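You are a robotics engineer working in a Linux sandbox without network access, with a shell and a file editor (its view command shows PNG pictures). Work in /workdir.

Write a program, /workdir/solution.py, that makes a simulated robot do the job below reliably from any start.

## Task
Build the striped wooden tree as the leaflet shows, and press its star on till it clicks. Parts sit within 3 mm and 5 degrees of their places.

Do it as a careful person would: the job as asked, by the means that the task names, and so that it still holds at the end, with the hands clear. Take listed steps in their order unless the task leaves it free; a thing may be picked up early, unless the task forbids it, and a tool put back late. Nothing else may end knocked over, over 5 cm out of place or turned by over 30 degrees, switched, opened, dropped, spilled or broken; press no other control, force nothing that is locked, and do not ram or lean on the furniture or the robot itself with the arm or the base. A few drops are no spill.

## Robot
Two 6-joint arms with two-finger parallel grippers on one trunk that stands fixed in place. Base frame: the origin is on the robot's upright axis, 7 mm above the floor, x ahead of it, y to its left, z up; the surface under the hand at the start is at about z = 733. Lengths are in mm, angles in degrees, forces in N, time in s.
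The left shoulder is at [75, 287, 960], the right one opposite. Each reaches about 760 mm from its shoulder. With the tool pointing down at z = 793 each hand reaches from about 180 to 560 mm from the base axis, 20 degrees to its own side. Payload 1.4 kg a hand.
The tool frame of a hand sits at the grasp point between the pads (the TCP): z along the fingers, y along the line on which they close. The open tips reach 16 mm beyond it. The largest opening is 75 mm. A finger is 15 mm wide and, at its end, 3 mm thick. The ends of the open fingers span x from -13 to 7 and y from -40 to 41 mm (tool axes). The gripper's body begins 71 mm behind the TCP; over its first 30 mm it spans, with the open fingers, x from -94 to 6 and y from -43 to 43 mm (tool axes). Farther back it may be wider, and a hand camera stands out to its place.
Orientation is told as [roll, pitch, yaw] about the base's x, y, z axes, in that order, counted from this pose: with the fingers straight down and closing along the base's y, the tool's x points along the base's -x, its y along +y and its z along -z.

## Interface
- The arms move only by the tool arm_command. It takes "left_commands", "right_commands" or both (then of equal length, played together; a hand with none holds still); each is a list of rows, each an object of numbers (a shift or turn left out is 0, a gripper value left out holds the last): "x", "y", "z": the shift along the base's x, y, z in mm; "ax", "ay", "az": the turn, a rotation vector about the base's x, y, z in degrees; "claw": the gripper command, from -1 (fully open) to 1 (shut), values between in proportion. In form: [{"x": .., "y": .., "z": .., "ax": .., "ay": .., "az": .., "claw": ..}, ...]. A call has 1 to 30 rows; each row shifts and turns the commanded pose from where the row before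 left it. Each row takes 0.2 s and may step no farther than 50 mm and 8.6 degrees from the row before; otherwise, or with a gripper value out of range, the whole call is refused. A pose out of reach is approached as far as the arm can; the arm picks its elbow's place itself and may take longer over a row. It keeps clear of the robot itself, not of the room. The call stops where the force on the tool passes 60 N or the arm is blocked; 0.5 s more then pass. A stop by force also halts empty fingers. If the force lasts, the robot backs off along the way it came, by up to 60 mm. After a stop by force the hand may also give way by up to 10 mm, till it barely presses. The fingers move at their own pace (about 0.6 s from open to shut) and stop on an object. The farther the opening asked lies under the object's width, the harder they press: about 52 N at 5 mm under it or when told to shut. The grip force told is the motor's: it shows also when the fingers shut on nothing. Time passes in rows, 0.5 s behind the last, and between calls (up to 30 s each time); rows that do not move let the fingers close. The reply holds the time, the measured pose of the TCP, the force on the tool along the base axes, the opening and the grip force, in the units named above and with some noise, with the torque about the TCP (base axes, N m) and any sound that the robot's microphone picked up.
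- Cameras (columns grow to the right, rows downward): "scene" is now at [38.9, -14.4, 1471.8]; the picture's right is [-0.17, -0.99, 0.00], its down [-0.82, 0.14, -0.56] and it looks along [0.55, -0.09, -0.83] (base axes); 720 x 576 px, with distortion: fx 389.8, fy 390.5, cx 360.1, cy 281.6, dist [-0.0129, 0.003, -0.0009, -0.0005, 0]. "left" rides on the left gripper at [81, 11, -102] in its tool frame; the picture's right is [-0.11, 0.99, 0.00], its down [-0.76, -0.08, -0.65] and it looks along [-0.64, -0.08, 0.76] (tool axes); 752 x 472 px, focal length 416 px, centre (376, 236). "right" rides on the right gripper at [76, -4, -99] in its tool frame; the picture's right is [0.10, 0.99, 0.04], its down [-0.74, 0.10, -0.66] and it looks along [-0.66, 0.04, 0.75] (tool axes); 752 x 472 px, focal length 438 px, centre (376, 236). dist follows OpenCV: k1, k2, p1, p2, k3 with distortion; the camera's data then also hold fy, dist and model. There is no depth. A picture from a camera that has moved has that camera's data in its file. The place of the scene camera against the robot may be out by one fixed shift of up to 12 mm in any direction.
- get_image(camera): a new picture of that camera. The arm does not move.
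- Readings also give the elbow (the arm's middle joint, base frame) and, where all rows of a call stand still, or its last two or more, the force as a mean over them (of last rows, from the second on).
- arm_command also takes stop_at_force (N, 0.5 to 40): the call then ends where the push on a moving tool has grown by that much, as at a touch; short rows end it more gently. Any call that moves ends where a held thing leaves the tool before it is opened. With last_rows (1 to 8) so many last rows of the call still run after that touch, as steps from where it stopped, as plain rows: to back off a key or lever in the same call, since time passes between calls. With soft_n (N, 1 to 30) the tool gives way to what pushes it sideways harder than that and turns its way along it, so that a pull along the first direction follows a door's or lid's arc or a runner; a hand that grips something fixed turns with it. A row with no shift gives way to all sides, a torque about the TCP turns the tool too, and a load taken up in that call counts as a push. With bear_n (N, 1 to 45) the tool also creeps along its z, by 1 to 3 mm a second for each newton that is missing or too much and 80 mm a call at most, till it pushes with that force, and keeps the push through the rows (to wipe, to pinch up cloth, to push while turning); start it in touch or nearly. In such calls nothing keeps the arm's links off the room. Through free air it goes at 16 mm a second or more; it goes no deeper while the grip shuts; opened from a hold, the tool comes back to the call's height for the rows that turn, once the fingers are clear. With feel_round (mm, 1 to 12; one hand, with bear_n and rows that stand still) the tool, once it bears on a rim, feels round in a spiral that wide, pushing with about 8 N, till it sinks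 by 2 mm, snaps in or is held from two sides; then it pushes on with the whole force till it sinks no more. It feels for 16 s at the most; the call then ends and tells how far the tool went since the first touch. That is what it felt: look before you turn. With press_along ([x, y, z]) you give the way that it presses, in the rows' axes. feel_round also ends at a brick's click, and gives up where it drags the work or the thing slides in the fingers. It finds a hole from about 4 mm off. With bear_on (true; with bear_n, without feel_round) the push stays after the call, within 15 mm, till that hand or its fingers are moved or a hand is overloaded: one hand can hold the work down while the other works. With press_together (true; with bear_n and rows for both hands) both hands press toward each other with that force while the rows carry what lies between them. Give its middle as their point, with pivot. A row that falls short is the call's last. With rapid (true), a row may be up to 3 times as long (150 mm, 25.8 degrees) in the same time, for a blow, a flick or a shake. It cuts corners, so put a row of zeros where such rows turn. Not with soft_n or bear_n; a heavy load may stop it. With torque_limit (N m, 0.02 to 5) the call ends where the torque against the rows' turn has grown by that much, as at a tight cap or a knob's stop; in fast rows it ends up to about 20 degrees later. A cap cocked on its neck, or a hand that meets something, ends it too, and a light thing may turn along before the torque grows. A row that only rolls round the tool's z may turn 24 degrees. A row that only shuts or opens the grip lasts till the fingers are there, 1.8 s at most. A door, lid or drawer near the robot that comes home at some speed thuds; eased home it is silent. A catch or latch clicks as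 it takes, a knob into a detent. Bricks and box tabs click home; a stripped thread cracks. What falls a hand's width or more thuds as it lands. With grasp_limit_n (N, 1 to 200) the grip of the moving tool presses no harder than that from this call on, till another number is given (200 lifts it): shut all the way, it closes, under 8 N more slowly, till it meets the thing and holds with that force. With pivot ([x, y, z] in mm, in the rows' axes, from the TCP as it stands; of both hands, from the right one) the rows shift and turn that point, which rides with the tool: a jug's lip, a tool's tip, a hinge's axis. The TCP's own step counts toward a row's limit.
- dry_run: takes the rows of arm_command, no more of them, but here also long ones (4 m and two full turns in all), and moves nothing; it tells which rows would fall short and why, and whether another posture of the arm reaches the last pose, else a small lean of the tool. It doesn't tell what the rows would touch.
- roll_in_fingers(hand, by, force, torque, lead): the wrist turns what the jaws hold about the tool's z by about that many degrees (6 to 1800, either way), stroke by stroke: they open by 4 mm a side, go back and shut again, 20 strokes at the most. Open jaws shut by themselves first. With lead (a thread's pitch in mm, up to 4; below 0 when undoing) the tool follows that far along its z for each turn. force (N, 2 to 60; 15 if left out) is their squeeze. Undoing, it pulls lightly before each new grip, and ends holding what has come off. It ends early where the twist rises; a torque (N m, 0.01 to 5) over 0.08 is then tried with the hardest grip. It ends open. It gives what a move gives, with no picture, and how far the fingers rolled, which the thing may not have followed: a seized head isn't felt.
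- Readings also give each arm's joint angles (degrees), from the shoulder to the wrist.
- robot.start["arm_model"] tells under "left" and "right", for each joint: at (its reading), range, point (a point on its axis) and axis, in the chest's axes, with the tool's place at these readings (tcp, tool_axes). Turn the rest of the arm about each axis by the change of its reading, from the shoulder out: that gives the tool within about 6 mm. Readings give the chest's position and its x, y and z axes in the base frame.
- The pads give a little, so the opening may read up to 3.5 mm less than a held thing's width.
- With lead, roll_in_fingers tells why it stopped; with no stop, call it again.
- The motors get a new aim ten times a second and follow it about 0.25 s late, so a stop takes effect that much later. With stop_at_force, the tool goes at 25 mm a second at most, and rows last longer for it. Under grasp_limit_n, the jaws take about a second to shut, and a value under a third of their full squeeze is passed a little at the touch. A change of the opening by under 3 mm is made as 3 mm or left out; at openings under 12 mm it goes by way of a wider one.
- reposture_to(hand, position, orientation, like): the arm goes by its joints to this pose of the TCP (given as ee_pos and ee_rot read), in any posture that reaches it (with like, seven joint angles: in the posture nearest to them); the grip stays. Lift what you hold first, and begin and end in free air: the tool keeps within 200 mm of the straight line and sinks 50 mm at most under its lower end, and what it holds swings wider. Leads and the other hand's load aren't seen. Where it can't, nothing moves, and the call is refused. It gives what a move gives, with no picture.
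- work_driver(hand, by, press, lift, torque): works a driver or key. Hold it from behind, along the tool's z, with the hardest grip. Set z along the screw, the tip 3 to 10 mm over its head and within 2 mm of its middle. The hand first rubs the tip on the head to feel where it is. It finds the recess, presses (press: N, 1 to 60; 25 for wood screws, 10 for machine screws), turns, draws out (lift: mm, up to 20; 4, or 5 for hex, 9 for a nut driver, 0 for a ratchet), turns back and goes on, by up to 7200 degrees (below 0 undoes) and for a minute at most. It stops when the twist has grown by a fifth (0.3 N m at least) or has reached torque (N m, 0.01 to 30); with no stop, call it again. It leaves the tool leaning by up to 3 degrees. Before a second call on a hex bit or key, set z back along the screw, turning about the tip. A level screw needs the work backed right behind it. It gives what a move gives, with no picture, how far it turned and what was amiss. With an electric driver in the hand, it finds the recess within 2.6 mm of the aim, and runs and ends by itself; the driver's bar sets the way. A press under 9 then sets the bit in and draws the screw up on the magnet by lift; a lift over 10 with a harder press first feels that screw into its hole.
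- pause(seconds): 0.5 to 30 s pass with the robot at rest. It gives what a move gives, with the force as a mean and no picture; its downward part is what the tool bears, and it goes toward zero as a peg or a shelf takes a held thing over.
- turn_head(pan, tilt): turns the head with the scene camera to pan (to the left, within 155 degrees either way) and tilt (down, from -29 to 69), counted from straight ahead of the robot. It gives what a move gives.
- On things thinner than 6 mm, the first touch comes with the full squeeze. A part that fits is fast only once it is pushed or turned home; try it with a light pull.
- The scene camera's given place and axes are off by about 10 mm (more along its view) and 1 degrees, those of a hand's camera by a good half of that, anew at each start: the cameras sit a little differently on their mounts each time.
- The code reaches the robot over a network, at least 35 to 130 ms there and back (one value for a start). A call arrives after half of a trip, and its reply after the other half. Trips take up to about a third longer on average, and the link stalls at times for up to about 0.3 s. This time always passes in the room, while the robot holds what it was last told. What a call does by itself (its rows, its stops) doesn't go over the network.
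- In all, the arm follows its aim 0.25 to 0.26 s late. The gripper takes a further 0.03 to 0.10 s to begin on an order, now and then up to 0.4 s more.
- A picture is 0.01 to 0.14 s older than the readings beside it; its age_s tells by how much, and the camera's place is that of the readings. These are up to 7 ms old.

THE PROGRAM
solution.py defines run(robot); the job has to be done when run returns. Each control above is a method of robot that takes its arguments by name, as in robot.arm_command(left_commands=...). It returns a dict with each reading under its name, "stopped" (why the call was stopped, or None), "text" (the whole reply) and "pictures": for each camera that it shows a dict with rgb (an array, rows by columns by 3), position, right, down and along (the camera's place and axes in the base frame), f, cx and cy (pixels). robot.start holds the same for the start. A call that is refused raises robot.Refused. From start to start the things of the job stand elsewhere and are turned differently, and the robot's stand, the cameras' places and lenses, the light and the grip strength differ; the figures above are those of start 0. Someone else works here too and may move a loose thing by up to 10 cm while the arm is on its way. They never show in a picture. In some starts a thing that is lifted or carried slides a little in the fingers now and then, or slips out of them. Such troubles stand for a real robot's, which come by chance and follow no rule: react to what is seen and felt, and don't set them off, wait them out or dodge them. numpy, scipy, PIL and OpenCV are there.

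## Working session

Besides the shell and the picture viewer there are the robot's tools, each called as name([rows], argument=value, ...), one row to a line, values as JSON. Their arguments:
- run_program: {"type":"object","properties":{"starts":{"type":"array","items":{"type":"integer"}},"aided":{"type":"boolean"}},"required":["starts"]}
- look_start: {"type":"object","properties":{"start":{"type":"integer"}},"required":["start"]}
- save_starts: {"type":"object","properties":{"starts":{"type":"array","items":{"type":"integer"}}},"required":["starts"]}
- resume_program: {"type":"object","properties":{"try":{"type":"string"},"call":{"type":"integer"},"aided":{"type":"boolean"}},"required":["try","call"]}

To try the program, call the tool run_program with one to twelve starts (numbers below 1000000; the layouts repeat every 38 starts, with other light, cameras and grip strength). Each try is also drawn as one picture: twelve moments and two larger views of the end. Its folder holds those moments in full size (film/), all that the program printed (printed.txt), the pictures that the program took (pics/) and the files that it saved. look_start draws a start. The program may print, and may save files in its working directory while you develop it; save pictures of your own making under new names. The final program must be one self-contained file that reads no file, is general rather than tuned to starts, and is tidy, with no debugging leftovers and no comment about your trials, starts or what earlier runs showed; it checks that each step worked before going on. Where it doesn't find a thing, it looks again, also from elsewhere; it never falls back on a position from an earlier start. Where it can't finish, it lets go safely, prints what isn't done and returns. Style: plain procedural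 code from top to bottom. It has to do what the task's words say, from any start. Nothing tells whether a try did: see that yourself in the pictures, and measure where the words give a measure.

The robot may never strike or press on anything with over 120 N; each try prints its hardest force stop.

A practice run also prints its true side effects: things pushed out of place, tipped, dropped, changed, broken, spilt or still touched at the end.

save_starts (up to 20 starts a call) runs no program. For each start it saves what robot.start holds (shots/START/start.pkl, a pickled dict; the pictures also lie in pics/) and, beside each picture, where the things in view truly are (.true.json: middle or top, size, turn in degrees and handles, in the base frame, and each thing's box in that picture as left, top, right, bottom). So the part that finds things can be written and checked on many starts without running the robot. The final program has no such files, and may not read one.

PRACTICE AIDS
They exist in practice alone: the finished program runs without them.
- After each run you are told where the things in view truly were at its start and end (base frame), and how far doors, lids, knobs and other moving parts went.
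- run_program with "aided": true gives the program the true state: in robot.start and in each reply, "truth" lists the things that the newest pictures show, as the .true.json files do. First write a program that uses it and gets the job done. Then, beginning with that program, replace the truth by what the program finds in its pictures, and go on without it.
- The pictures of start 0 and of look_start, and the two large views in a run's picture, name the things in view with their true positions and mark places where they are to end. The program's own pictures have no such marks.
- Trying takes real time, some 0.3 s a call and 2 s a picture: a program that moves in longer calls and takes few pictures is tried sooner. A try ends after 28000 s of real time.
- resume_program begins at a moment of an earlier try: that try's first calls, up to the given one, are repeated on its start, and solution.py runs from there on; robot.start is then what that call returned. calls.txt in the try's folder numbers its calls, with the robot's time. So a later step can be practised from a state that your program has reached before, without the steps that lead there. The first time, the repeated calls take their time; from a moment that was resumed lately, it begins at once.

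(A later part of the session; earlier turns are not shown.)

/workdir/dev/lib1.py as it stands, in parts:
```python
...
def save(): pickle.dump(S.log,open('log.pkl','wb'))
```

run_program(starts=[384,385,386,387,388,389,390,391,392,393,394,395])

```text
start 384: the program ran to its end; ended at 988 s after 543 calls; force stops 0; side effects: none; picture: runs/045_start384/film.png
truly, at the start (base frame, mm): tree foot middle [549.0, 86.0, 841.0], turned -177.0 degrees; tree trunk middle [440.0, 48.0, 750.0], turned -115.0 degrees; green tree slat middle [512.0, 268.0, 746.0], turned -89.0 degrees; red tree slat middle [389.0, -226.0, 746.0], turned -64.0 degrees; teal tree slat middle [623.0, -307.0, 746.0], turned -105.0 degrees; orange tree slat middle [354.0, 237.0, 746.0], turned 94.0 degrees; cream tree slat middle [570.0, 261.0, 746.0], turned 96.0 degrees; purple tree slat middle [375.0, -328.0, 746.0], turned 179.0 degrees; blue tree slat middle [458.0, 278.0, 746.0], turned 50.0 degrees; pink tree slat middle [595.0, -125.0, 746.0], turned -104.0 degrees; tree star middle [427.0, -69.0, 771.0], turned 79.0 degrees
truly, at the end (base frame, mm): tree foot middle [534.0, 33.0, 841.0], turned 178.0 degrees; green tree slat middle [534.0, 33.0, 796.0], turned -2.0 degrees; red tree slat middle [534.0, 33.0, 814.0], turned -2.0 degrees; teal tree slat middle [534.0, 33.0, 832.0], turned 179.0 degrees; orange tree slat middle [534.0, 33.0, 850.0], turned 178.0 degrees; cream tree slat middle [534.0, 33.0, 868.0], turned 179.0 degrees; purple tree slat middle [534.0, 33.0, 886.0], turned 177.0 degrees; blue tree slat middle [534.0, 33.0, 904.0], turned -1.0 degrees; pink tree slat middle [534.0, 33.0, 922.0], turned 179.0 degrees; tree star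 middle [534.0, 33.0, 966.0], turned -2.0 degrees
Trying again: the purple part did not go onto the post
The tree is built and its star has clicked on.

start 385: the program ran to its end; ended at 812 s after 466 calls; force stops 0; side effects: none; picture: runs/045_start385/film.png
truly, at the start (base frame, mm): tree foot middle [515.0, -63.0, 850.0], turned 22.0 degrees; tree trunk middle [490.0, 81.0, 763.0], turned -145.0 degrees; green tree slat middle [376.0, -227.0, 759.0], turned -169.0 degrees; red tree slat middle [510.0, 262.0, 759.0], turned -103.0 degrees; teal tree slat middle [585.0, -292.0, 759.0], turned -165.0 degrees; orange tree slat middle [377.0, 250.0, 759.0], turned -100.0 degrees; cream tree slat middle [582.0, 198.0, 759.0], turned -56.0 degrees; purple tree slat middle [528.0, -195.0, 759.0], turned -27.0 degrees; blue tree slat middle [329.0, 275.0, 759.0], turned 70.0 degrees; pink tree slat middle [310.0, -345.0, 759.0], turned 0.0 degrees; tree star middle [363.0, -84.0, 783.0], turned 86.0 degrees; tree parts board middle [450.0, 6.0, 752.0], turned -94.0 degrees
truly, at the end (base frame, mm): tree foot middle [459.0, -13.0, 850.0], turned -25.0 degrees; tree trunk middle [459.0, -13.0, 786.0], turned 155.0 degrees; green tree slat middle [459.0, -13.0, 807.0], turned 155.0 degrees; red tree slat middle [459.0, -13.0, 824.0], turned 155.0 degrees; teal tree slat middle [459.0, -13.0, 841.0], turned 156.0 degrees; orange tree slat middle [459.0, -13.0, 858.0], turned 155.0 degrees; cream tree slat middle [459.0, -13.0, 876.0], turned -25.0 degrees; purple tree slat middle [459.0, -13.0, 893.0], turned -25.0 degrees; blue tree slat middle [459.0, -13.0, 910.0], turned -25.0 degrees; pink tree slat middle [459.0, -13.0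, 927.0], turned 155.0 degrees; tree star middle [459.0, -13.0, 970.0], turned -25.0 degrees
The tree is built and its star has clicked on.

start 386: the program ran to its end; ended at 850 s after 456 calls; force stops 0; side effects: none; picture: runs/045_start386/film.png
truly, at the start (base frame, mm): tree foot middle [435.0, -3.0, 856.0], turned 140.0 degrees; tree trunk middle [332.0, -17.0, 766.0], turned 36.0 degrees; green tree slat middle [444.0, 246.0, 762.0], turned 91.0 degrees; red tree slat middle [308.0, -353.0, 762.0], turned 78.0 degrees; teal tree slat middle [459.0, -180.0, 762.0], turned -46.0 degrees; orange tree slat middle [332.0, 198.0, 762.0], turned 168.0 degrees; cream tree slat middle [551.0, 247.0, 762.0], turned -117.0 degrees; purple tree slat middle [323.0, -103.0, 762.0], turned -115.0 degrees; blue tree slat middle [303.0, 279.0, 762.0], turned -142.0 degrees; pink tree slat middle [195.0, -133.0, 762.0], turned -105.0 degrees; tree star middle [263.0, -76.0, 786.0], turned 76.0 degrees; tree parts board middle [368.0, 1.0, 754.0], turned -104.0 degrees; tree leaflet middle [654.0, -92.0, 880.0], turned -102.0 degrees
truly, at the end (base frame, mm): tree foot middle [309.0, 87.0, 856.0], turned 179.0 degrees; tree trunk middle [309.0, 87.0, 790.0], turned -1.0 degrees; green tree slat middle [309.0, 87.0, 811.0], turned -1.0 degrees; red tree slat middle [309.0, 87.0, 829.0], turned 180.0 degrees; teal tree slat middle [309.0, 87.0, 847.0], turned -1.0 degrees; orange tree slat middle [309.0, 87.0, 865.0], turned 179.0 degrees; cream tree slat middle [309.0, 87.0, 883.0], turned 179.0 degrees; purple tree slat middle [309.0, 87.0, 901.0], turned -1.0 degrees; blue tree slat middle [309.0, 87.0, 919.0], turned 179.0 degrees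; pink tree slat middle [309.0, 87.0, 937.0], turned 180.0 degrees; tree star middle [309.0, 87.0, 981.0], turned 0.0 degrees
Trying again: the pink part lies elsewhere than was thought
The tree is built and its star has clicked on.

start 387: the program ran to its end; ended at 836 s after 475 calls; force stops 0; side effects: none; picture: runs/045_start387/film.png
truly, at the start (base frame, mm): tree foot middle [490.0, 79.0, 838.0], turned 46.0 degrees; tree trunk middle [366.0, 143.0, 753.0], turned -9.0 degrees; green tree slat middle [460.0, 258.0, 749.0], turned -80.0 degrees; red tree slat middle [571.0, -262.0, 749.0], turned -27.0 degrees; teal tree slat middle [348.0, -117.0, 749.0], turned -34.0 degrees; orange tree slat middle [284.0, 59.0, 749.0], turned -79.0 degrees; cream tree slat middle [521.0, 264.0, 749.0], turned 105.0 degrees; purple tree slat middle [536.0, -131.0, 749.0], turned -69.0 degrees; blue tree slat middle [289.0, 238.0, 749.0], turned -105.0 degrees; pink tree slat middle [539.0, -57.0, 749.0], turned 76.0 degrees; tree star middle [338.0, -45.0, 772.0], turned 108.0 degrees; tree parts board middle [427.0, 39.0, 742.0], turned -86.0 degrees
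truly, at the end (base frame, mm): tree foot middle [395.0, 53.0, 838.0], turned -1.0 degrees; tree trunk middle [395.0, 54.0, 775.0], turned -1.0 degrees; green tree slat middle [395.0, 54.0, 796.0], turned -1.0 degrees; red tree slat middle [395.0, 54.0, 813.0], turned -1.0 degrees; teal tree slat middle [395.0, 54.0, 830.0], turned -1.0 degrees; orange tree slat middle [395.0, 54.0, 847.0], turned -1.0 degrees; cream tree slat middle [395.0, 54.0, 864.0], turned 179.0 degrees; purple tree slat middle [395.0, 54.0, 881.0], turned -1.0 degrees; blue tree slat middle [395.0, 53.0, 898.0], turned -1.0 degrees; pink tree slat middle [395.0, 54.0, 915.0], turned 0.0 degrees; tree star middle [395.0, 53.0, 957.0], turned -1.0 degrees; painted t-shirt middle [537.0, 628.0, 767.0], its own corners (two of the hem, then the upper outer ends) [[615.0, 640.0, 736.0], [544.0, 625.0, 736.0], [478.0, 721.0, 736.0], [599.0, 557.0, 736.0]], the middle of its top edge [451.0, 641.0, 740.0], 20% lying open
Trying again: the foot is not where it was
The tree is built and its star has clicked on.

start 388: the program ran to its end; ended at 756 s after 436 calls; force stops 0; side effects: none; picture: runs/045_start388/film.png
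truly, at the start (base frame, mm): tree foot middle [564.0, -46.0, 836.0], turned -76.0 degrees; tree trunk middle [385.0, -45.0, 752.0], turned 150.0 degrees; green tree slat middle [435.0, 219.0, 749.0], turned -3.0 degrees; red tree slat middle [361.0, -236.0, 749.0], turned -108.0 degrees; teal tree slat middle [624.0, -344.0, 749.0], turned -42.0 degrees; orange tree slat middle [290.0, 170.0, 749.0], turned 90.0 degrees; cream tree slat middle [540.0, 269.0, 749.0], turned -66.0 degrees; purple tree slat middle [386.0, -369.0, 749.0], turned 54.0 degrees; blue tree slat middle [552.0, 184.0, 749.0], turned -10.0 degrees; pink tree slat middle [401.0, -251.0, 749.0], turned 104.0 degrees; tree star middle [404.0, -103.0, 772.0], turned 101.0 degrees; tree parts board middle [458.0, -26.0, 742.0], turned -80.0 degrees; painted t-shirt middle [556.0, 570.0, 766.0], its own corners (two of the hem, then the upper outer ends) [[634.0, 586.0, 736.0], [564.0, 567.0, 736.0], [493.0, 660.0, 736.0], [622.0, 502.0, 736.0]], the middle of its top edge [470.0, 580.0, 740.0], 20% lying open
truly, at the end (base frame, mm): tree foot middle [383.0, 53.0, 836.0], turned 2.0 degrees; tree trunk middle [382.0, 52.0, 774.0], turned -178.0 degrees; green tree slat middle [382.0, 52.0, 795.0], turned 2.0 degrees; red tree slat middle [382.0, 52.0, 811.0], turned -178.0 degrees; teal tree slat middle [382.0, 52.0, 828.0], turned 2.0 degrees; orange tree slat middle [382.0, 52.0, 845.0], turned 2.0 degrees; cream tree slat middle [382.0, 52.0, 862.0], turned 2.0 degrees; purple tree slat middle [382.0, 52.0, 878.0], turned 2.0 degrees; blue tree slat middle [382.0, 52.0, 895.0], turned 2.0 degrees; pink tree slat middle [383.0, 52.0, 912.0], turned 2.0 degrees; tree star middle [383.0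, 53.0, 953.0], turned 2.0 degrees; painted t-shirt middle [556.0, 570.0, 766.0], its own corners (two of the hem, then the upper outer ends) [[634.0, 586.0, 736.0], [564.0, 567.0, 736.0], [493.0, 660.0, 736.0], [622.0, 502.0, 736.0]], the middle of its top edge [470.0, 580.0, 740.0], 20% lying open
truly, parts that move: white gift mailer left inner wall turns from 90 (shut) to 0 (open) degrees: 0 at the start, 0 to 0 on the way, 0 at the end
The tree is built and its star has clicked on.

start 389: the program ran to its end; ended at 836 s after 491 calls; force stops 0; side effects: none; picture: runs/045_start389/film.png
truly, at the start (base frame, mm): tree foot middle [471.0, 87.0, 843.0], turned 55.0 degrees; tree trunk middle [338.0, 121.0, 754.0], turned -98.0 degrees; green tree slat middle [482.0, -72.0, 750.0], turned 164.0 degrees; red tree slat middle [429.0, 256.0, 750.0], turned 127.0 degrees; teal tree slat middle [537.0, -205.0, 750.0], turned 109.0 degrees; orange tree slat middle [277.0, 256.0, 750.0], turned 123.0 degrees; cream tree slat middle [522.0, 305.0, 750.0], turned -74.0 degrees; purple tree slat middle [364.0, -307.0, 750.0], turned 147.0 degrees; blue tree slat middle [345.0, 328.0, 750.0], turned 100.0 degrees; pink tree slat middle [445.0, -200.0, 750.0], turned -126.0 degrees; tree star middle [344.0, -65.0, 775.0], turned 111.0 degrees; tree parts board middle [424.0, 56.0, 743.0], turned -82.0 degrees; tree leaflet middle [708.0, 53.0, 868.0], turned -82.0 degrees
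truly, at the end (base frame, mm): tree foot middle [446.0, 48.0, 843.0], turned 1.0 degrees; green tree slat middle [446.0, 48.0, 799.0], turned -179.0 degrees; red tree slat middle [446.0, 48.0, 817.0], turned -179.0 degrees; teal tree slat middle [446.0, 48.0, 834.0], turned -179.0 degrees; orange tree slat middle [446.0, 48.0, 852.0], turned 1.0 degrees; cream tree slat middle [446.0, 48.0, 869.0], turned 1.0 degrees; purple tree slat middle [446.0, 48.0, 887.0], turned -180.0 degrees; blue tree slat middle [446.0, 48.0, 905.0], turned -179.0 degrees; pink tree slat middle [446.0, 48.0, 922.0], turned -179.0 degrees; tree star middle [446.0, 48.0, 965.0], turned -179.0 degrees
The tree is built and its star has clicked on.

start 390: the program ran to its end; ended at 967 s after 567 calls; force stops 0; side effects: none; picture: runs/045_start390/film.png
truly, at the start (base frame, mm): tree foot middle [246.0, -31.0, 841.0], turned -7.0 degrees; tree trunk middle [312.0, 43.0, 753.0], turned 167.0 degrees; green tree slat middle [407.0, 200.0, 749.0], turned 95.0 degrees; red tree slat middle [211.0, -372.0, 749.0], turned -88.0 degrees; teal tree slat middle [465.0, -305.0, 749.0], turned 141.0 degrees; orange tree slat middle [229.0, 90.0, 749.0], turned 72.0 degrees; cream tree slat middle [458.0, 116.0, 749.0], turned -121.0 degrees; purple tree slat middle [486.0, -237.0, 749.0], turned 46.0 degrees; blue tree slat middle [250.0, 219.0, 749.0], turned -108.0 degrees; pink tree slat middle [285.0, -255.0, 749.0], turned -106.0 degrees; tree star middle [279.0, -147.0, 773.0], turned 86.0 degrees; tree parts board middle [352.0, -65.0, 741.0], turned -93.0 degrees; tree leaflet middle [661.0, 2.0, 867.0], turned -96.0 degrees
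truly, at the end (base frame, mm): tree foot middle [247.0, 2.0, 841.0], turned -31.0 degrees; tree trunk middle [247.0, 2.0, 776.0], turned 149.0 degrees; green tree slat middle [247.0, 2.0, 797.0], turned -31.0 degrees; red tree slat middle [247.0, 2.0, 815.0], turned -31.0 degrees; teal tree slat middle [247.0, 2.0, 832.0], turned 149.0 degrees; orange tree slat middle [247.0, 2.0, 849.0], turned -31.0 degrees; cream tree slat middle [247.0, 2.0, 867.0], turned -31.0 degrees; purple tree slat middle [247.0, 2.0, 885.0], turned 149.0 degrees; blue tree slat middle [247.0, 2.0, 902.0], turned -31.0 degrees; pink tree slat middle [247.0, 2.0, 920.0], turned -31.0 degrees; tree star middle [247.0, 2.0, 963.0], turned -30.0 degrees; painted t-shirt middle [568.0, 494.0, 766.0], its own corners (two of the hem, then the upper outer ends) [[647.0, 494.0, 736.0], [575.0, 490.0, 735.0], [525.0, 595.0, 735.0], [618.0, 414.0, 735.0]], the middle of its top edge [486.0, 521.0, 739.0], 20% lying open
Trying again: the trunk part lies elsewhere than was thought
Trying again: the cream part does not sit in the fingers as it should
The tree is built and its star has clicked on.

start 391: the program ran to its end; ended at 772 s after 430 calls; force stops 0; side effects: none; picture: runs/045_start391/film.png
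truly, at the start (base frame, mm): tree foot middle [442.0, -127.0, 858.0], turned 5.0 degrees; tree trunk middle [284.0, -173.0, 768.0], turned -137.0 degrees; green tree slat middle [431.0, 112.0, 764.0], turned -115.0 degrees; red tree slat middle [297.0, -319.0, 764.0], turned -117.0 degrees; teal tree slat middle [454.0, -433.0, 764.0], turned 72.0 degrees; orange tree slat middle [263.0, 47.0, 764.0], turned -92.0 degrees; cream tree slat middle [518.0, 31.0, 764.0], turned -64.0 degrees; purple tree slat middle [434.0, -239.0, 764.0], turned -126.0 degrees; blue tree slat middle [281.0, 182.0, 764.0], turned -82.0 degrees; pink tree slat middle [358.0, -418.0, 764.0], turned -136.0 degrees; tree star middle [268.0, -242.0, 789.0], turned 74.0 degrees; tree parts board middle [354.0, -155.0, 757.0], turned -100.0 degrees; tree leaflet middle [682.0, -189.0, 882.0], turned -104.0 degrees
truly, at the end (base frame, mm): tree foot middle [405.0, -80.0, 858.0], turned 1.0 degrees; tree trunk middle [405.0, -80.0, 792.0], turned -179.0 degrees; green tree slat middle [405.0, -80.0, 814.0], turned -179.0 degrees; red tree slat middle [405.0, -80.0, 831.0], turned 179.0 degrees; teal tree slat middle [405.0, -80.0, 849.0], turned -1.0 degrees; orange tree slat middle [406.0, -80.0, 867.0], turned -179.0 degrees; cream tree slat middle [406.0, -80.0, 885.0], turned 1.0 degrees; purple tree slat middle [405.0, -80.0, 903.0], turned -179.0 degrees; blue tree slat middle [405.0, -80.0, 921.0], turned -179.0 degrees; pink tree slat middle [405.0, -80.0, 938.0], turned -179.0 degrees; tree star middle [405.0, -80.0, 982.0], turned 1.0 degrees; tree parts board middle [354.0, -155.0, 757.0], turned -100.0 degrees
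The tree is built and its star has clicked on.

start 392: the program ran to its end; ended at 845 s after 463 calls; force stops 0; side effects: none; picture: runs/045_start392/film.png
truly, at the start (base frame, mm): tree foot middle [406.0, 160.0, 845.0], turned -71.0 degrees; tree trunk middle [349.0, 0.0, 760.0], turned -4.0 degrees; green tree slat middle [308.0, 328.0, 756.0], turned -78.0 degrees; red tree slat middle [540.0, -161.0, 756.0], turned -71.0 degrees; teal tree slat middle [377.0, -76.0, 756.0], turned 178.0 degrees; orange tree slat middle [202.0, 326.0, 756.0], turned 127.0 degrees; cream tree slat middle [366.0, 373.0, 756.0], turned 85.0 degrees; purple tree slat middle [492.0, -205.0, 756.0], turned -42.0 degrees; blue tree slat middle [206.0, 199.0, 756.0], turned 78.0 degrees; pink tree slat middle [388.0, -147.0, 756.0], turned -132.0 degrees; tree star middle [311.0, -19.0, 779.0], turned 103.0 degrees; tree parts board middle [368.0, 91.0, 749.0], turned -77.0 degrees
truly, at the end (base frame, mm): tree foot middle [344.0, 123.0, 845.0], turned 37.0 degrees; tree trunk middle [344.0, 123.0, 782.0], turned -143.0 degrees; green tree slat middle [344.0, 123.0, 803.0], turned 39.0 degrees; red tree slat middle [344.0, 123.0, 820.0], turned 37.0 degrees; teal tree slat middle [344.0, 122.0, 837.0], turned -143.0 degrees; orange tree slat middle [344.0, 122.0, 854.0], turned 37.0 degrees; cream tree slat middle [344.0, 122.0, 871.0], turned 37.0 degrees; purple tree slat middle [344.0, 123.0, 888.0], turned 37.0 degrees; blue tree slat middle [344.0, 122.0, 905.0], turned -143.0 degrees; pink tree slat middle [344.0, 123.0, 921.0], turned -143.0 degrees; tree star middle [344.0, 123.0, 963.0], turned 37.0 degrees; painted t-shirt middle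 [419.0, 687.0, 774.0], its own corners (two of the hem, then the upper outer ends) [[496.0, 709.0, 744.0], [427.0, 685.0, 743.0], [350.0, 773.0, 743.0], [490.0, 624.0, 743.0]], the middle of its top edge [333.0, 691.0, 747.0], 20% lying open
The tree is built and its star has clicked on.

start 393: the program ran to its end; ended at 778 s after 435 calls; force stops 0; side effects: none; picture: runs/045_start393/film.png
truly, at the start (base frame, mm): tree foot middle [477.0, -56.0, 845.0], turned 179.0 degrees; tree trunk middle [347.0, -47.0, 755.0], turned -74.0 degrees; green tree slat middle [478.0, 217.0, 752.0], turned -67.0 degrees; red tree slat middle [495.0, -346.0, 752.0], turned -72.0 degrees; teal tree slat middle [487.0, -182.0, 752.0], turned 14.0 degrees; orange tree slat middle [317.0, 253.0, 752.0], turned -102.0 degrees; cream tree slat middle [564.0, 118.0, 752.0], turned -106.0 degrees; purple tree slat middle [309.0, -343.0, 752.0], turned -91.0 degrees; blue tree slat middle [411.0, 178.0, 752.0], turned 59.0 degrees; pink tree slat middle [302.0, -129.0, 752.0], turned -137.0 degrees; tree star middle [350.0, -163.0, 776.0], turned -94.0 degrees; tree parts board middle [431.0, -48.0, 744.0], turned -92.0 degrees
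truly, at the end (base frame, mm): tree foot middle [361.0, 60.0, 845.0], turned -180.0 degrees; green tree slat middle [361.0, 60.0, 801.0], turned 1.0 degrees; red tree slat middle [361.0, 60.0, 818.0], turned 0.0 degrees; teal tree slat middle [361.0, 60.0, 836.0], turned 0.0 degrees; orange tree slat middle [361.0, 60.0, 854.0], turned 180.0 degrees; cream tree slat middle [361.0, 60.0, 872.0], turned 180.0 degrees; purple tree slat middle [361.0, 60.0, 889.0], turned -1.0 degrees; blue tree slat middle [361.0, 60.0, 907.0], turned -180.0 degrees; pink tree slat middle [361.0, 60.0, 925.0], turned 179.0 degrees; tree star middle [361.0, 60.0, 969.0], turned 1.0 degrees
The tree is built and its star has clicked on.

start 394: the program ran to its end; ended at 777 s after 447 calls; force stops 0; side effects: none; picture: runs/045_start394/film.png
truly, at the start (base frame, mm): tree foot middle [565.0, -37.0, 853.0], turned 21.0 degrees; tree trunk middle [397.0, -79.0, 764.0], turned -163.0 degrees; green tree slat middle [520.0, -368.0, 760.0], turned 165.0 degrees; red tree slat middle [529.0, 205.0, 760.0], turned 44.0 degrees; teal tree slat middle [393.0, -350.0, 760.0], turned -113.0 degrees; orange tree slat middle [368.0, 104.0, 760.0], turned -107.0 degrees; cream tree slat middle [633.0, 159.0, 760.0], turned 24.0 degrees; purple tree slat middle [334.0, -112.0, 760.0], turned 77.0 degrees; blue tree slat middle [377.0, 209.0, 760.0], turned 15.0 degrees; pink tree slat middle [612.0, -270.0, 760.0], turned -143.0 degrees; tree star middle [387.0, -194.0, 785.0], turned -84.0 degrees; tree parts board middle [486.0, -79.0, 753.0], turned -92.0 degrees; painted t-shirt middle [685.0, 486.0, 777.0], its own corners (two of the hem, then the upper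 outer ends) [[764.0, 488.0, 747.0], [692.0, 482.0, 747.0], [639.0, 586.0, 747.0], [737.0, 407.0, 747.0]], the middle of its top edge [602.0, 511.0, 751.0], 20% lying open
truly, at the end (base frame, mm): tree foot middle [474.0, 20.0, 853.0], turned 0.0 degrees; green tree slat middle [473.0, 20.0, 809.0], turned -180.0 degrees; red tree slat middle [473.0, 19.0, 827.0], turned 0.0 degrees; teal tree slat middle [473.0, 19.0, 845.0], turned -180.0 degrees; orange tree slat middle [473.0, 20.0, 862.0], turned 1.0 degrees; cream tree slat middle [473.0, 19.0, 880.0], turned 0.0 degrees; purple tree slat middle [473.0, 19.0, 898.0], turned 0.0 degrees; blue tree slat middle [473.0, 20.0, 915.0], turned 0.0 degrees; pink tree slat middle [474.0, 20.0, 933.0], turned -179.0 degrees; tree star middle [474.0, 20.0, 976.0], turned 2.0 degrees
The tree is built and its star has clicked on.

start 395: the program ran to its end; ended at 947 s after 554 calls; force stops 0; side effects: none; picture: runs/045_start395/film.png
truly, at the start (base frame, mm): tree foot middle [548.0, 45.0, 845.0], turned -71.0 degrees; tree trunk middle [455.0, 44.0, 757.0], turned -74.0 degrees; green tree slat middle [372.0, 345.0, 753.0], turned 61.0 degrees; red tree slat middle [403.0, -176.0, 753.0], turned -68.0 degrees; teal tree slat middle [468.0, -139.0, 753.0], turned 92.0 degrees; orange tree slat middle [335.0, 154.0, 753.0], turned 76.0 degrees; cream tree slat middle [592.0, 257.0, 753.0], turned 100.0 degrees; purple tree slat middle [329.0, -174.0, 753.0], turned 180.0 degrees; blue tree slat middle [443.0, 281.0, 753.0], turned 36.0 degrees; pink tree slat middle [485.0, -340.0, 753.0], turned -113.0 degrees; tree star middle [351.0, -65.0, 777.0], turned 78.0 degrees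; tree parts board middle [451.0, 14.0, 746.0], turned -102.0 degrees
truly, at the end (base frame, mm): tree foot middle [431.0, 121.0, 845.0], turned -1.0 degrees; green tree slat middle [431.0, 120.0, 801.0], turned -1.0 degrees; red tree slat middle [431.0, 120.0, 819.0], turned 0.0 degrees; teal tree slat middle [431.0, 120.0, 836.0], turned 179.0 degrees; orange tree slat middle [431.0, 120.0, 854.0], turned 179.0 degrees; cream tree slat middle [431.0, 121.0, 871.0], turned 179.0 degrees; purple tree slat middle [431.0, 120.0, 888.0], turned 179.0 degrees; blue tree slat middle [431.0, 120.0, 906.0], turned -1.0 degrees; pink tree slat middle [431.0, 120.0, 923.0], turned -1.0 degrees; tree star middle [431.0, 121.0, 966.0], turned 179.0 degrees
Trying again: the foot is not where it was
Trying again: stopped in row 8 (left hand): the held thing left the tool
Trying again: stopped in row 8 (left hand): the held thing left the tool
Trying again: stopped in row 10 (right hand): the held thing left the tool
The tree is built and its star has clicked on.
```

```bash
cd /workdir && cmp solution.py /tmp/final_045.py && echo same; head -c 600 runs/045_start390/calls.txt; echo; for d in runs/045_*; do echo $d $(grep -ci thud $d/calls.txt) $(grep -ci "leant" $d/calls.txt); done; ls runs/045_start390/pics | grep -c png; ls runs/045_start390/pics | grep scene.*png | head -30 | tr '\n' ' '
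```

```text
same
1 4.6 s arm_command
2 8.9 s arm_command
3 9.0 s get_image
4 15.8 s arm_command
5 16.6 s arm_command
6 16.7 s get_image
7 19.4 s arm_command
8 20.1 s arm_command
9 20.2 s get_image
10 24.8 s arm_command
11 25.6 s arm_command
12 25.6 s get_image
13 27.8 s arm_command
14 28.6 s arm_command
15 28.7 s get_image
16 34.0 s arm_command
17 37.9 s arm_command
18 38.6 s arm_command
19 38.7 s get_image
20 41.3 s arm_command
21 42.1 s arm_command
22 42.2 s get_image
23 46.8 s arm_command
24 47.5 s arm_command
25 47.6 s get_image
26 50.6 s arm_command
27 51.4 s arm_command
28 51.5 s get_image
29 55.0 s arm_
runs/045_start384 0 0
runs/045_start385 0 0
runs/045_start386 0 0
runs/045_start387 0 0
runs/045_start388 0 0
runs/045_start389 0 0
runs/045_start390 0 0
runs/045_start391 0 0
runs/045_start392 0 0
runs/045_start393 0 0
runs/045_start394 0 0
runs/045_start395 0 0
178
000_scene.png 004_scene.png 037_scene.png 038_scene.png 050_scene.png 069_scene.png 103_scene.png 145_scene.png 174_scene.png 219_scene.png 256_scene.png 295_scene.png 370_scene.png 406_scene.png 430_scene.png 467_scene.png 511_scene.png 548_scene.png 568_scene.png 
```

View /workdir/runs/045_start390/film.png

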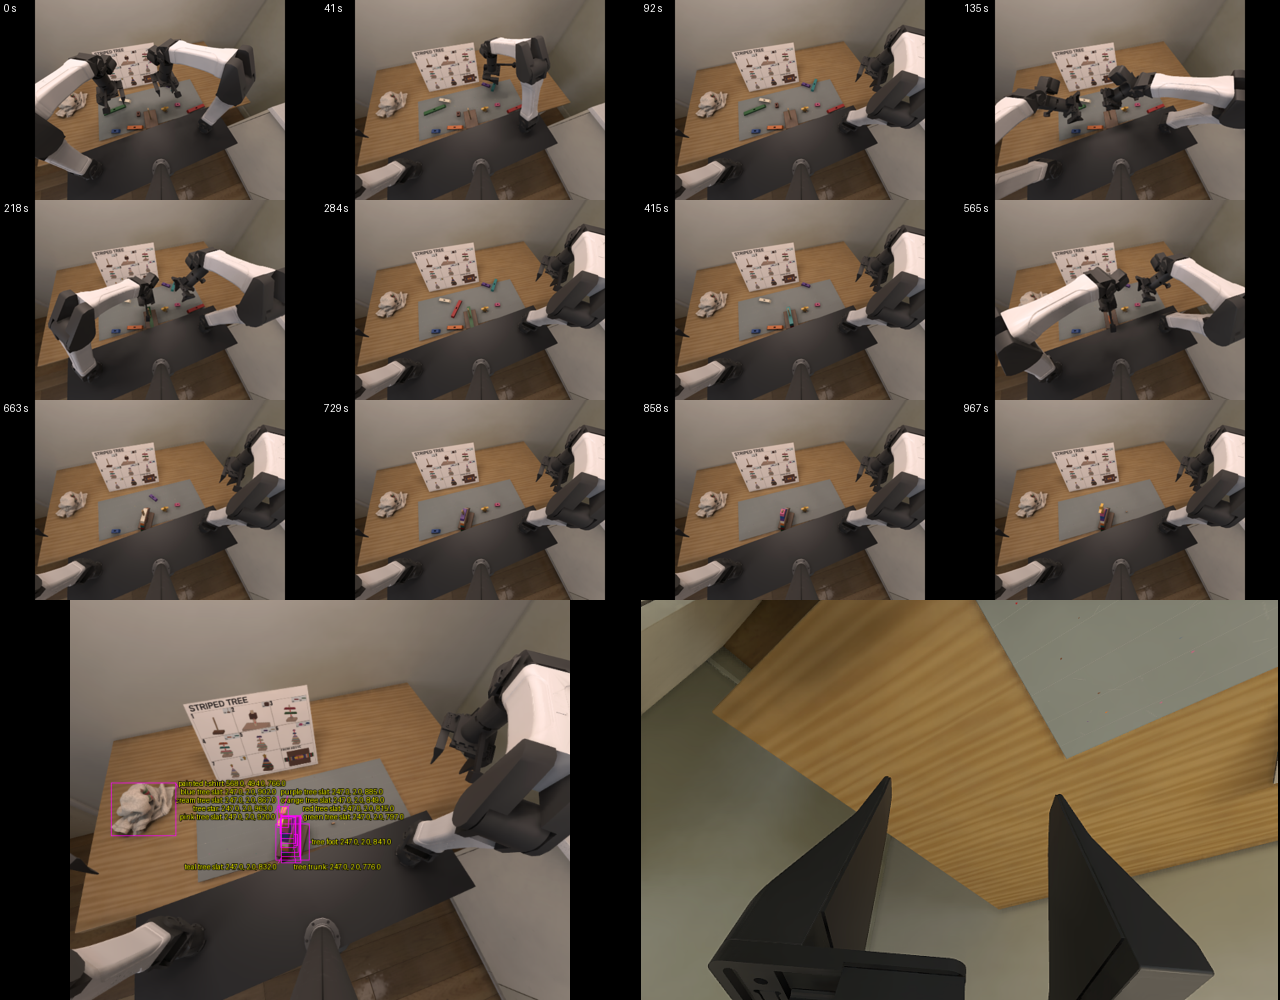

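```bash
cd /workdir && python - <<'EOF'
import glob,os
from PIL import Image,ImageDraw
fs=sorted(f for f in glob.glob('runs/045_start390/pics/*.png') if 296<=int(os.path.basename(f)[:3])<=407)
print([os.path.basename(f)[:5] for f in fs])
fs=[f for f in fs if int(os.path.basename(f)[:3])<=371]
sel=fs[3:7]+fs[-12:]
im=Image.new('RGB',(4*376,4*236))
for i,f in enumerate(sel):
    t=Image.open(f).convert('RGB').resize((376,236)); ImageDraw.Draw(t).text((3,3),os.path.basename(f),fill='yellow'); im.paste(t,(i%4*376,i//4*236))
im.save('dev/a.png')
EOF
```

```text
['299_l', '302_l', '304_l', '308_l', '313_l', '314_r', '326_l', '327_r', '339_l', '340_r', '352_l', '353_r', '366_l', '367_r', '370_s', '373_l', '374_r', '385_l', '386_r', '392_l', '393_r', '395_l', '396_r', '402_r', '406_s']
```

View /workdir/dev/a.png

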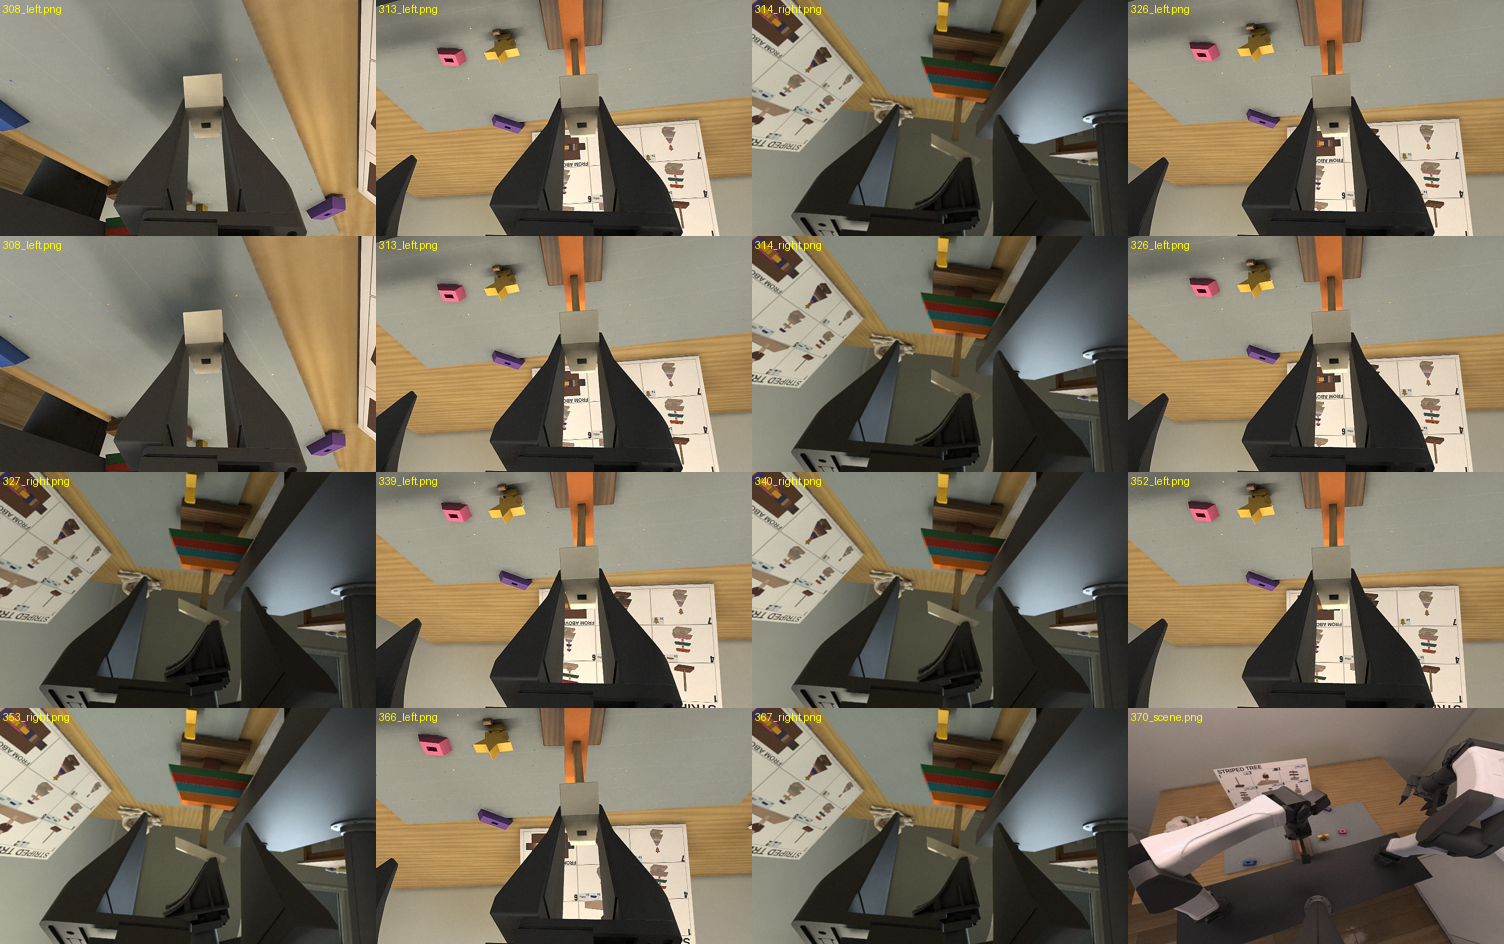

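```bash
cd /workdir && python - <<'EOF'
import glob,os
from PIL import Image,ImageDraw
fs=sorted(f for f in glob.glob('runs/045_start390/pics/*.png') if 392<=int(os.path.basename(f)[:3])<=407)
im=Image.new('RGB',(3*451,2*283))
for i,f in enumerate(fs):
    t=Image.open(f).convert('RGB').resize((451,283))
    if 'scene' not in f: t=t.rotate(180)
    ImageDraw.Draw(t).text((3,3),os.path.basename(f),fill='yellow'); im.paste(t,(i%3*451,i//3*283))
im.save('dev/a.png')
EOF
sed -n 390,406p runs/045_start390/calls.txt | tr '\n' ';'
```

```text
390 663.9 s arm_command;391 664.0 s get_image;392 668.8 s arm_command;393 669.6 s arm_command;394 669.7 s get_image;395 671.2 s arm_command;396 673.8 s arm_command;397 673.9 s get_image;398 676.4 s arm_command;399 676.5 s get_image;400 677.8 s arm_command;401 679.2 s arm_command;402 681.4 s arm_command;403 681.5 s get_image;404 684.3 s arm_command;405 689.1 s arm_command;406 695.4 s arm_command;
```

View /workdir/dev/a.png

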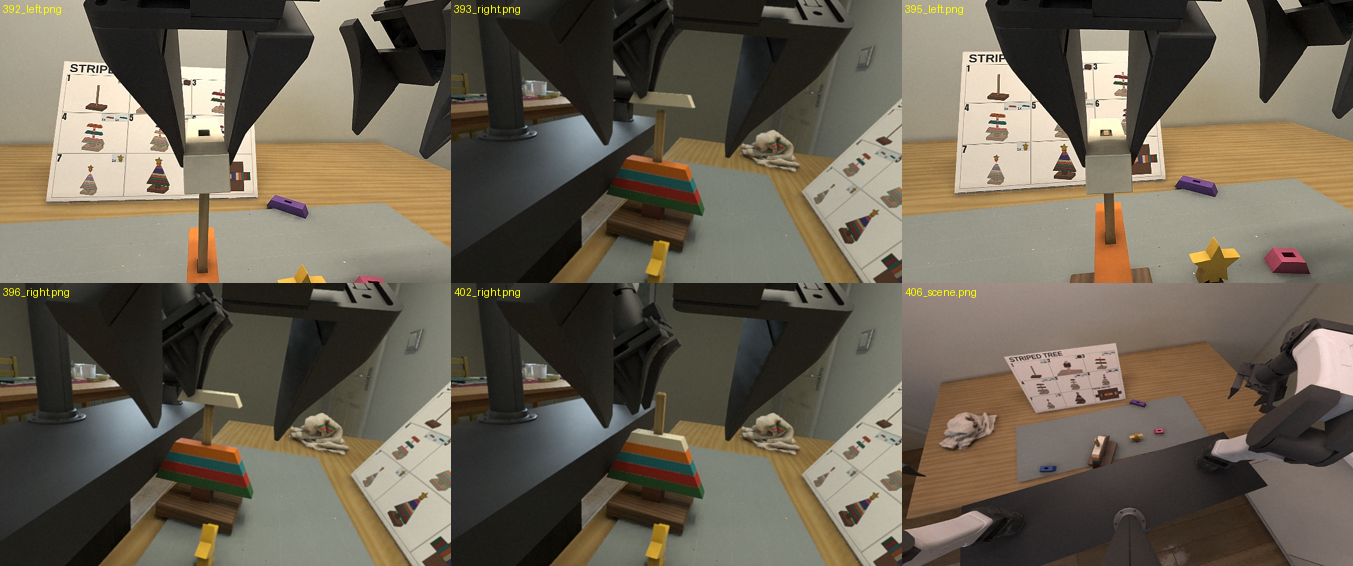

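```bash
cd /workdir && sed -n 383,391p runs/045_start390/calls.txt | tr '\n' ';'; cat > solution.py <<'EOF'
def run(robot):
    s = robot.start
    for h in ("left", "right"):
        print(h, s[h + "_ee_pos"], s[h + "_ee_rot"], s[h + "_joint angles"], s[h + "_grip_width"])
    print([l for l in s["text"].splitlines() if not l.startswith(("left_", "right_", "chest", "head"))])
    r = robot.get_image(camera="scene")
    print([t for t in r["truth"] if "foot" in str(t)][:1] if isinstance(r["truth"], list) else str(r["truth"])[:300])
EOF
```

```text
383 648.9 s get_image;384 651.8 s arm_command;385 651.8 s get_image;386 654.6 s arm_command;387 656.0 s arm_command;388 658.2 s arm_command;389 662.6 s arm_command;390 663.9 s arm_command;391 664.0 s get_image;
```

resume_program(try="045_start390", call=386, aided=true)

```text
start 390: the program ran to its end; ended at 655 s after 1 calls; force stops 0; side effects: st purple is still touched; picture: runs/046_start390/film.png
truly, at the start (base frame, mm): tree foot middle [246.0, -31.0, 841.0], turned -7.0 degrees; tree trunk middle [312.0, 43.0, 753.0], turned 167.0 degrees; green tree slat middle [407.0, 200.0, 749.0], turned 95.0 degrees; red tree slat middle [211.0, -372.0, 749.0], turned -88.0 degrees; teal tree slat middle [465.0, -305.0, 749.0], turned 141.0 degrees; orange tree slat middle [229.0, 90.0, 749.0], turned 72.0 degrees; cream tree slat middle [458.0, 116.0, 749.0], turned -121.0 degrees; purple tree slat middle [486.0, -237.0, 749.0], turned 46.0 degrees; blue tree slat middle [250.0, 219.0, 749.0], turned -108.0 degrees; pink tree slat middle [285.0, -255.0, 749.0], turned -106.0 degrees; tree star middle [279.0, -147.0, 773.0], turned 86.0 degrees; tree parts board middle [352.0, -65.0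, 741.0], turned -93.0 degrees; tree leaflet middle [661.0, 2.0, 867.0], turned -96.0 degrees
truly, at the end (base frame, mm): tree foot middle [247.0, 2.0, 841.0], turned -31.0 degrees; tree trunk middle [247.0, 2.0, 776.0], turned 149.0 degrees; green tree slat middle [247.0, 2.0, 797.0], turned -31.0 degrees; red tree slat middle [247.0, 2.0, 815.0], turned -31.0 degrees; teal tree slat middle [247.0, 2.0, 832.0], turned 149.0 degrees; orange tree slat middle [247.0, 2.0, 850.0], turned -31.0 degrees; cream tree slat middle [247.0, 2.0, 867.0], turned -31.0 degrees; purple tree slat middle [408.0, -100.0, 750.0], turned 29.0 degrees; blue tree slat middle [250.0, 219.0, 749.0], turned -108.0 degrees; pink tree slat middle [285.0, -254.0, 749.0], turned -106.0 degrees; tree star middle [279.0, -146.0, 773.0], turned 86.0 degrees; tree parts board middle [352.0, -64.0, 741.0], turned -93.0 degrees; tree leaflet middle [661.0, 2.0, 867.0], turned -96.0 degrees; painted t-shirt middle [568.0, 494.0, 766.0], its own corners (two of the hem, then the upper outer ends) [[647.0, 494.0, 736.0], [575.0, 490.0, 735.0], [525.0, 595.0, 735.0], [618.0, 414.0, 735.0]], the middle of its top edge [486.0, 521.0, 739.0], 20% lying open
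left [219.8, 440.0, 1023.6] [-0.1, -10.8, 42.2] [-41.4, -12.4, 0.0, 104.7, 76.9, 90.1, 0.8] 75.0
right [392.5, -113.6, 758.7] [-0.9, -8.1, 31.1] [29.7, 41.0, 0.0, 101.2, 29.7, 90.7, -1.4] 22.5
['t: 654.6', "right joints allow a turn about the tool's z of: [120.0, -120.0]"]
[{'name': 'tree foot', 'centre': [247.0, 2.0, 841.0], 'size': [127.0, 88.0, 201.0], 'yaw': -31.0, 'tilt': 0, 'foot_top_z': [740.0, 941.0]}]
```

resume_program(try="045_start390", call=388, aided=true)

```text
start 390: the program ran to its end; ended at 658 s after 1 calls; force stops 0; side effects: none; picture: runs/047_start390/film.png
truly, at the start (base frame, mm): tree foot middle [246.0, -31.0, 841.0], turned -7.0 degrees; tree trunk middle [312.0, 43.0, 753.0], turned 167.0 degrees; green tree slat middle [407.0, 200.0, 749.0], turned 95.0 degrees; red tree slat middle [211.0, -372.0, 749.0], turned -88.0 degrees; teal tree slat middle [465.0, -305.0, 749.0], turned 141.0 degrees; orange tree slat middle [229.0, 90.0, 749.0], turned 72.0 degrees; cream tree slat middle [458.0, 116.0, 749.0], turned -121.0 degrees; purple tree slat middle [486.0, -237.0, 749.0], turned 46.0 degrees; blue tree slat middle [250.0, 219.0, 749.0], turned -108.0 degrees; pink tree slat middle [285.0, -255.0, 749.0], turned -106.0 degrees; tree star middle [279.0, -147.0, 773.0], turned 86.0 degrees; tree parts board middle [352.0, -65.0, 741.0], turned -93.0 degrees; tree leaflet middle [661.0, 2.0, 867.0], turned -96.0 degrees
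truly, at the end (base frame, mm): tree foot middle [247.0, 2.0, 841.0], turned -31.0 degrees; tree trunk middle [247.0, 2.0, 776.0], turned 149.0 degrees; green tree slat middle [247.0, 2.0, 797.0], turned -31.0 degrees; red tree slat middle [247.0, 2.0, 815.0], turned -31.0 degrees; teal tree slat middle [247.0, 2.0, 832.0], turned 149.0 degrees; orange tree slat middle [247.0, 2.0, 850.0], turned -31.0 degrees; cream tree slat middle [247.0, 2.0, 867.0], turned -31.0 degrees; purple tree slat middle [408.0, -100.0, 749.0], turned 29.0 degrees; blue tree slat middle [250.0, 219.0, 749.0], turned -108.0 degrees; pink tree slat middle [285.0, -254.0, 749.0], turned -106.0 degrees; tree star middle [279.0, -146.0, 773.0], turned 86.0 degrees; tree parts board middle [352.0, -64.0, 741.0], turned -93.0 degrees; tree leaflet middle [661.0, 2.0, 867.0], turned -96.0 degrees; painted t-shirt middle [568.0, 494.0, 766.0], its own corners (two of the hem, then the upper outer ends) [[647.0, 494.0, 736.0], [575.0, 490.0, 735.0], [525.0, 595.0, 735.0], [618.0, 414.0, 735.0]], the middle of its top edge [486.0, 521.0, 739.0], 20% lying open
left [219.8, 440.0, 1023.6] [-0.1, -10.8, 42.2] [-41.4, -12.4, 0.0, 104.7, 76.9, 90.1, 0.8] 75.0
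right [389.9, -115.6, 801.2] [-0.9, -8.0, 31.1] [29.7, 35.2, 0.0, 99.7, 37.1, 90.7, -1.4] 37.4
['t: 658.2', "right joints allow a turn about the tool's z of: [120.0, -120.0]"]
[{'name': 'tree foot', 'centre': [247.0, 2.0, 841.0], 'size': [127.0, 88.0, 201.0], 'yaw': -31.0, 'tilt': 0, 'foot_top_z': [740.0, 941.0]}]
```

resume_program(try="045_start390", call=389, aided=true)

```text
start 390: the program ran to its end; ended at 663 s after 1 calls; force stops 0; side effects: none; picture: runs/048_start390/film.png
truly, at the start (base frame, mm): tree foot middle [246.0, -31.0, 841.0], turned -7.0 degrees; tree trunk middle [312.0, 43.0, 753.0], turned 167.0 degrees; green tree slat middle [407.0, 200.0, 749.0], turned 95.0 degrees; red tree slat middle [211.0, -372.0, 749.0], turned -88.0 degrees; teal tree slat middle [465.0, -305.0, 749.0], turned 141.0 degrees; orange tree slat middle [229.0, 90.0, 749.0], turned 72.0 degrees; cream tree slat middle [458.0, 116.0, 749.0], turned -121.0 degrees; purple tree slat middle [486.0, -237.0, 749.0], turned 46.0 degrees; blue tree slat middle [250.0, 219.0, 749.0], turned -108.0 degrees; pink tree slat middle [285.0, -255.0, 749.0], turned -106.0 degrees; tree star middle [279.0, -147.0, 773.0], turned 86.0 degrees; tree parts board middle [352.0, -65.0, 741.0], turned -93.0 degrees; tree leaflet middle [661.0, 2.0, 867.0], turned -96.0 degrees
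truly, at the end (base frame, mm): tree foot middle [247.0, 2.0, 841.0], turned -31.0 degrees; tree trunk middle [247.0, 2.0, 776.0], turned 149.0 degrees; green tree slat middle [247.0, 2.0, 797.0], turned -31.0 degrees; red tree slat middle [247.0, 2.0, 815.0], turned -31.0 degrees; teal tree slat middle [247.0, 2.0, 832.0], turned 149.0 degrees; orange tree slat middle [247.0, 2.0, 850.0], turned -31.0 degrees; cream tree slat middle [247.0, 2.0, 867.0], turned -31.0 degrees; purple tree slat middle [408.0, -100.0, 749.0], turned 29.0 degrees; blue tree slat middle [250.0, 219.0, 749.0], turned -108.0 degrees; pink tree slat middle [285.0, -254.0, 749.0], turned -106.0 degrees; tree star middle [279.0, -146.0, 773.0], turned 86.0 degrees; painted t-shirt middle [568.0, 494.0, 766.0], its own corners (two of the hem, then the upper outer ends) [[647.0, 494.0, 736.0], [575.0, 490.0, 735.0], [525.0, 595.0, 735.0], [618.0, 414.0, 735.0]], the middle of its top edge [486.0, 521.0, 739.0], 20% lying open
left [219.8, 440.0, 1023.6] [-0.1, -10.8, 42.2] [-41.4, -12.4, 0.0, 104.7, 76.9, 90.1, 0.8] 75.0
right [216.3, -440.7, 1022.6] [-0.5, -10.7, -42.7] [-41.7, -12.8, 0.0, 105.3, 76.8, 90.7, 1.0] 37.4
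['t: 662.6', "right joints allow a turn about the tool's z of: [130.0, -130.0]"]
[{'name': 'tree foot', 'centre': [247.0, 2.0, 841.0], 'size': [127.0, 88.0, 201.0], 'yaw': -31.0, 'tilt': 0, 'foot_top_z': [740.0, 941.0]}]
```

```bash
cd /workdir && cp solution.py dev/peek.py && cp /tmp/final_045.py solution.py
```

```text
(no output)
```

```bash
cd /workdir && cmp solution.py /tmp/final_045.py && echo same && wc -l solution.py && python3 -c "import ast;ast.parse(open('solution.py').read());print('ok')" && grep -n "open(\|truth\|pickle\|np.load\|imread" solution.py; ls; ls src
```

```text
same
2111 solution.py
ok
dev
pics
runs
shots
solution.py
src
start0
a_geom.py
b_shapes.py
c_arm.py
d_filter.py
e_vision.py
f_plan.py
f_qgrasp.py
g_move.py
h_task.py
```

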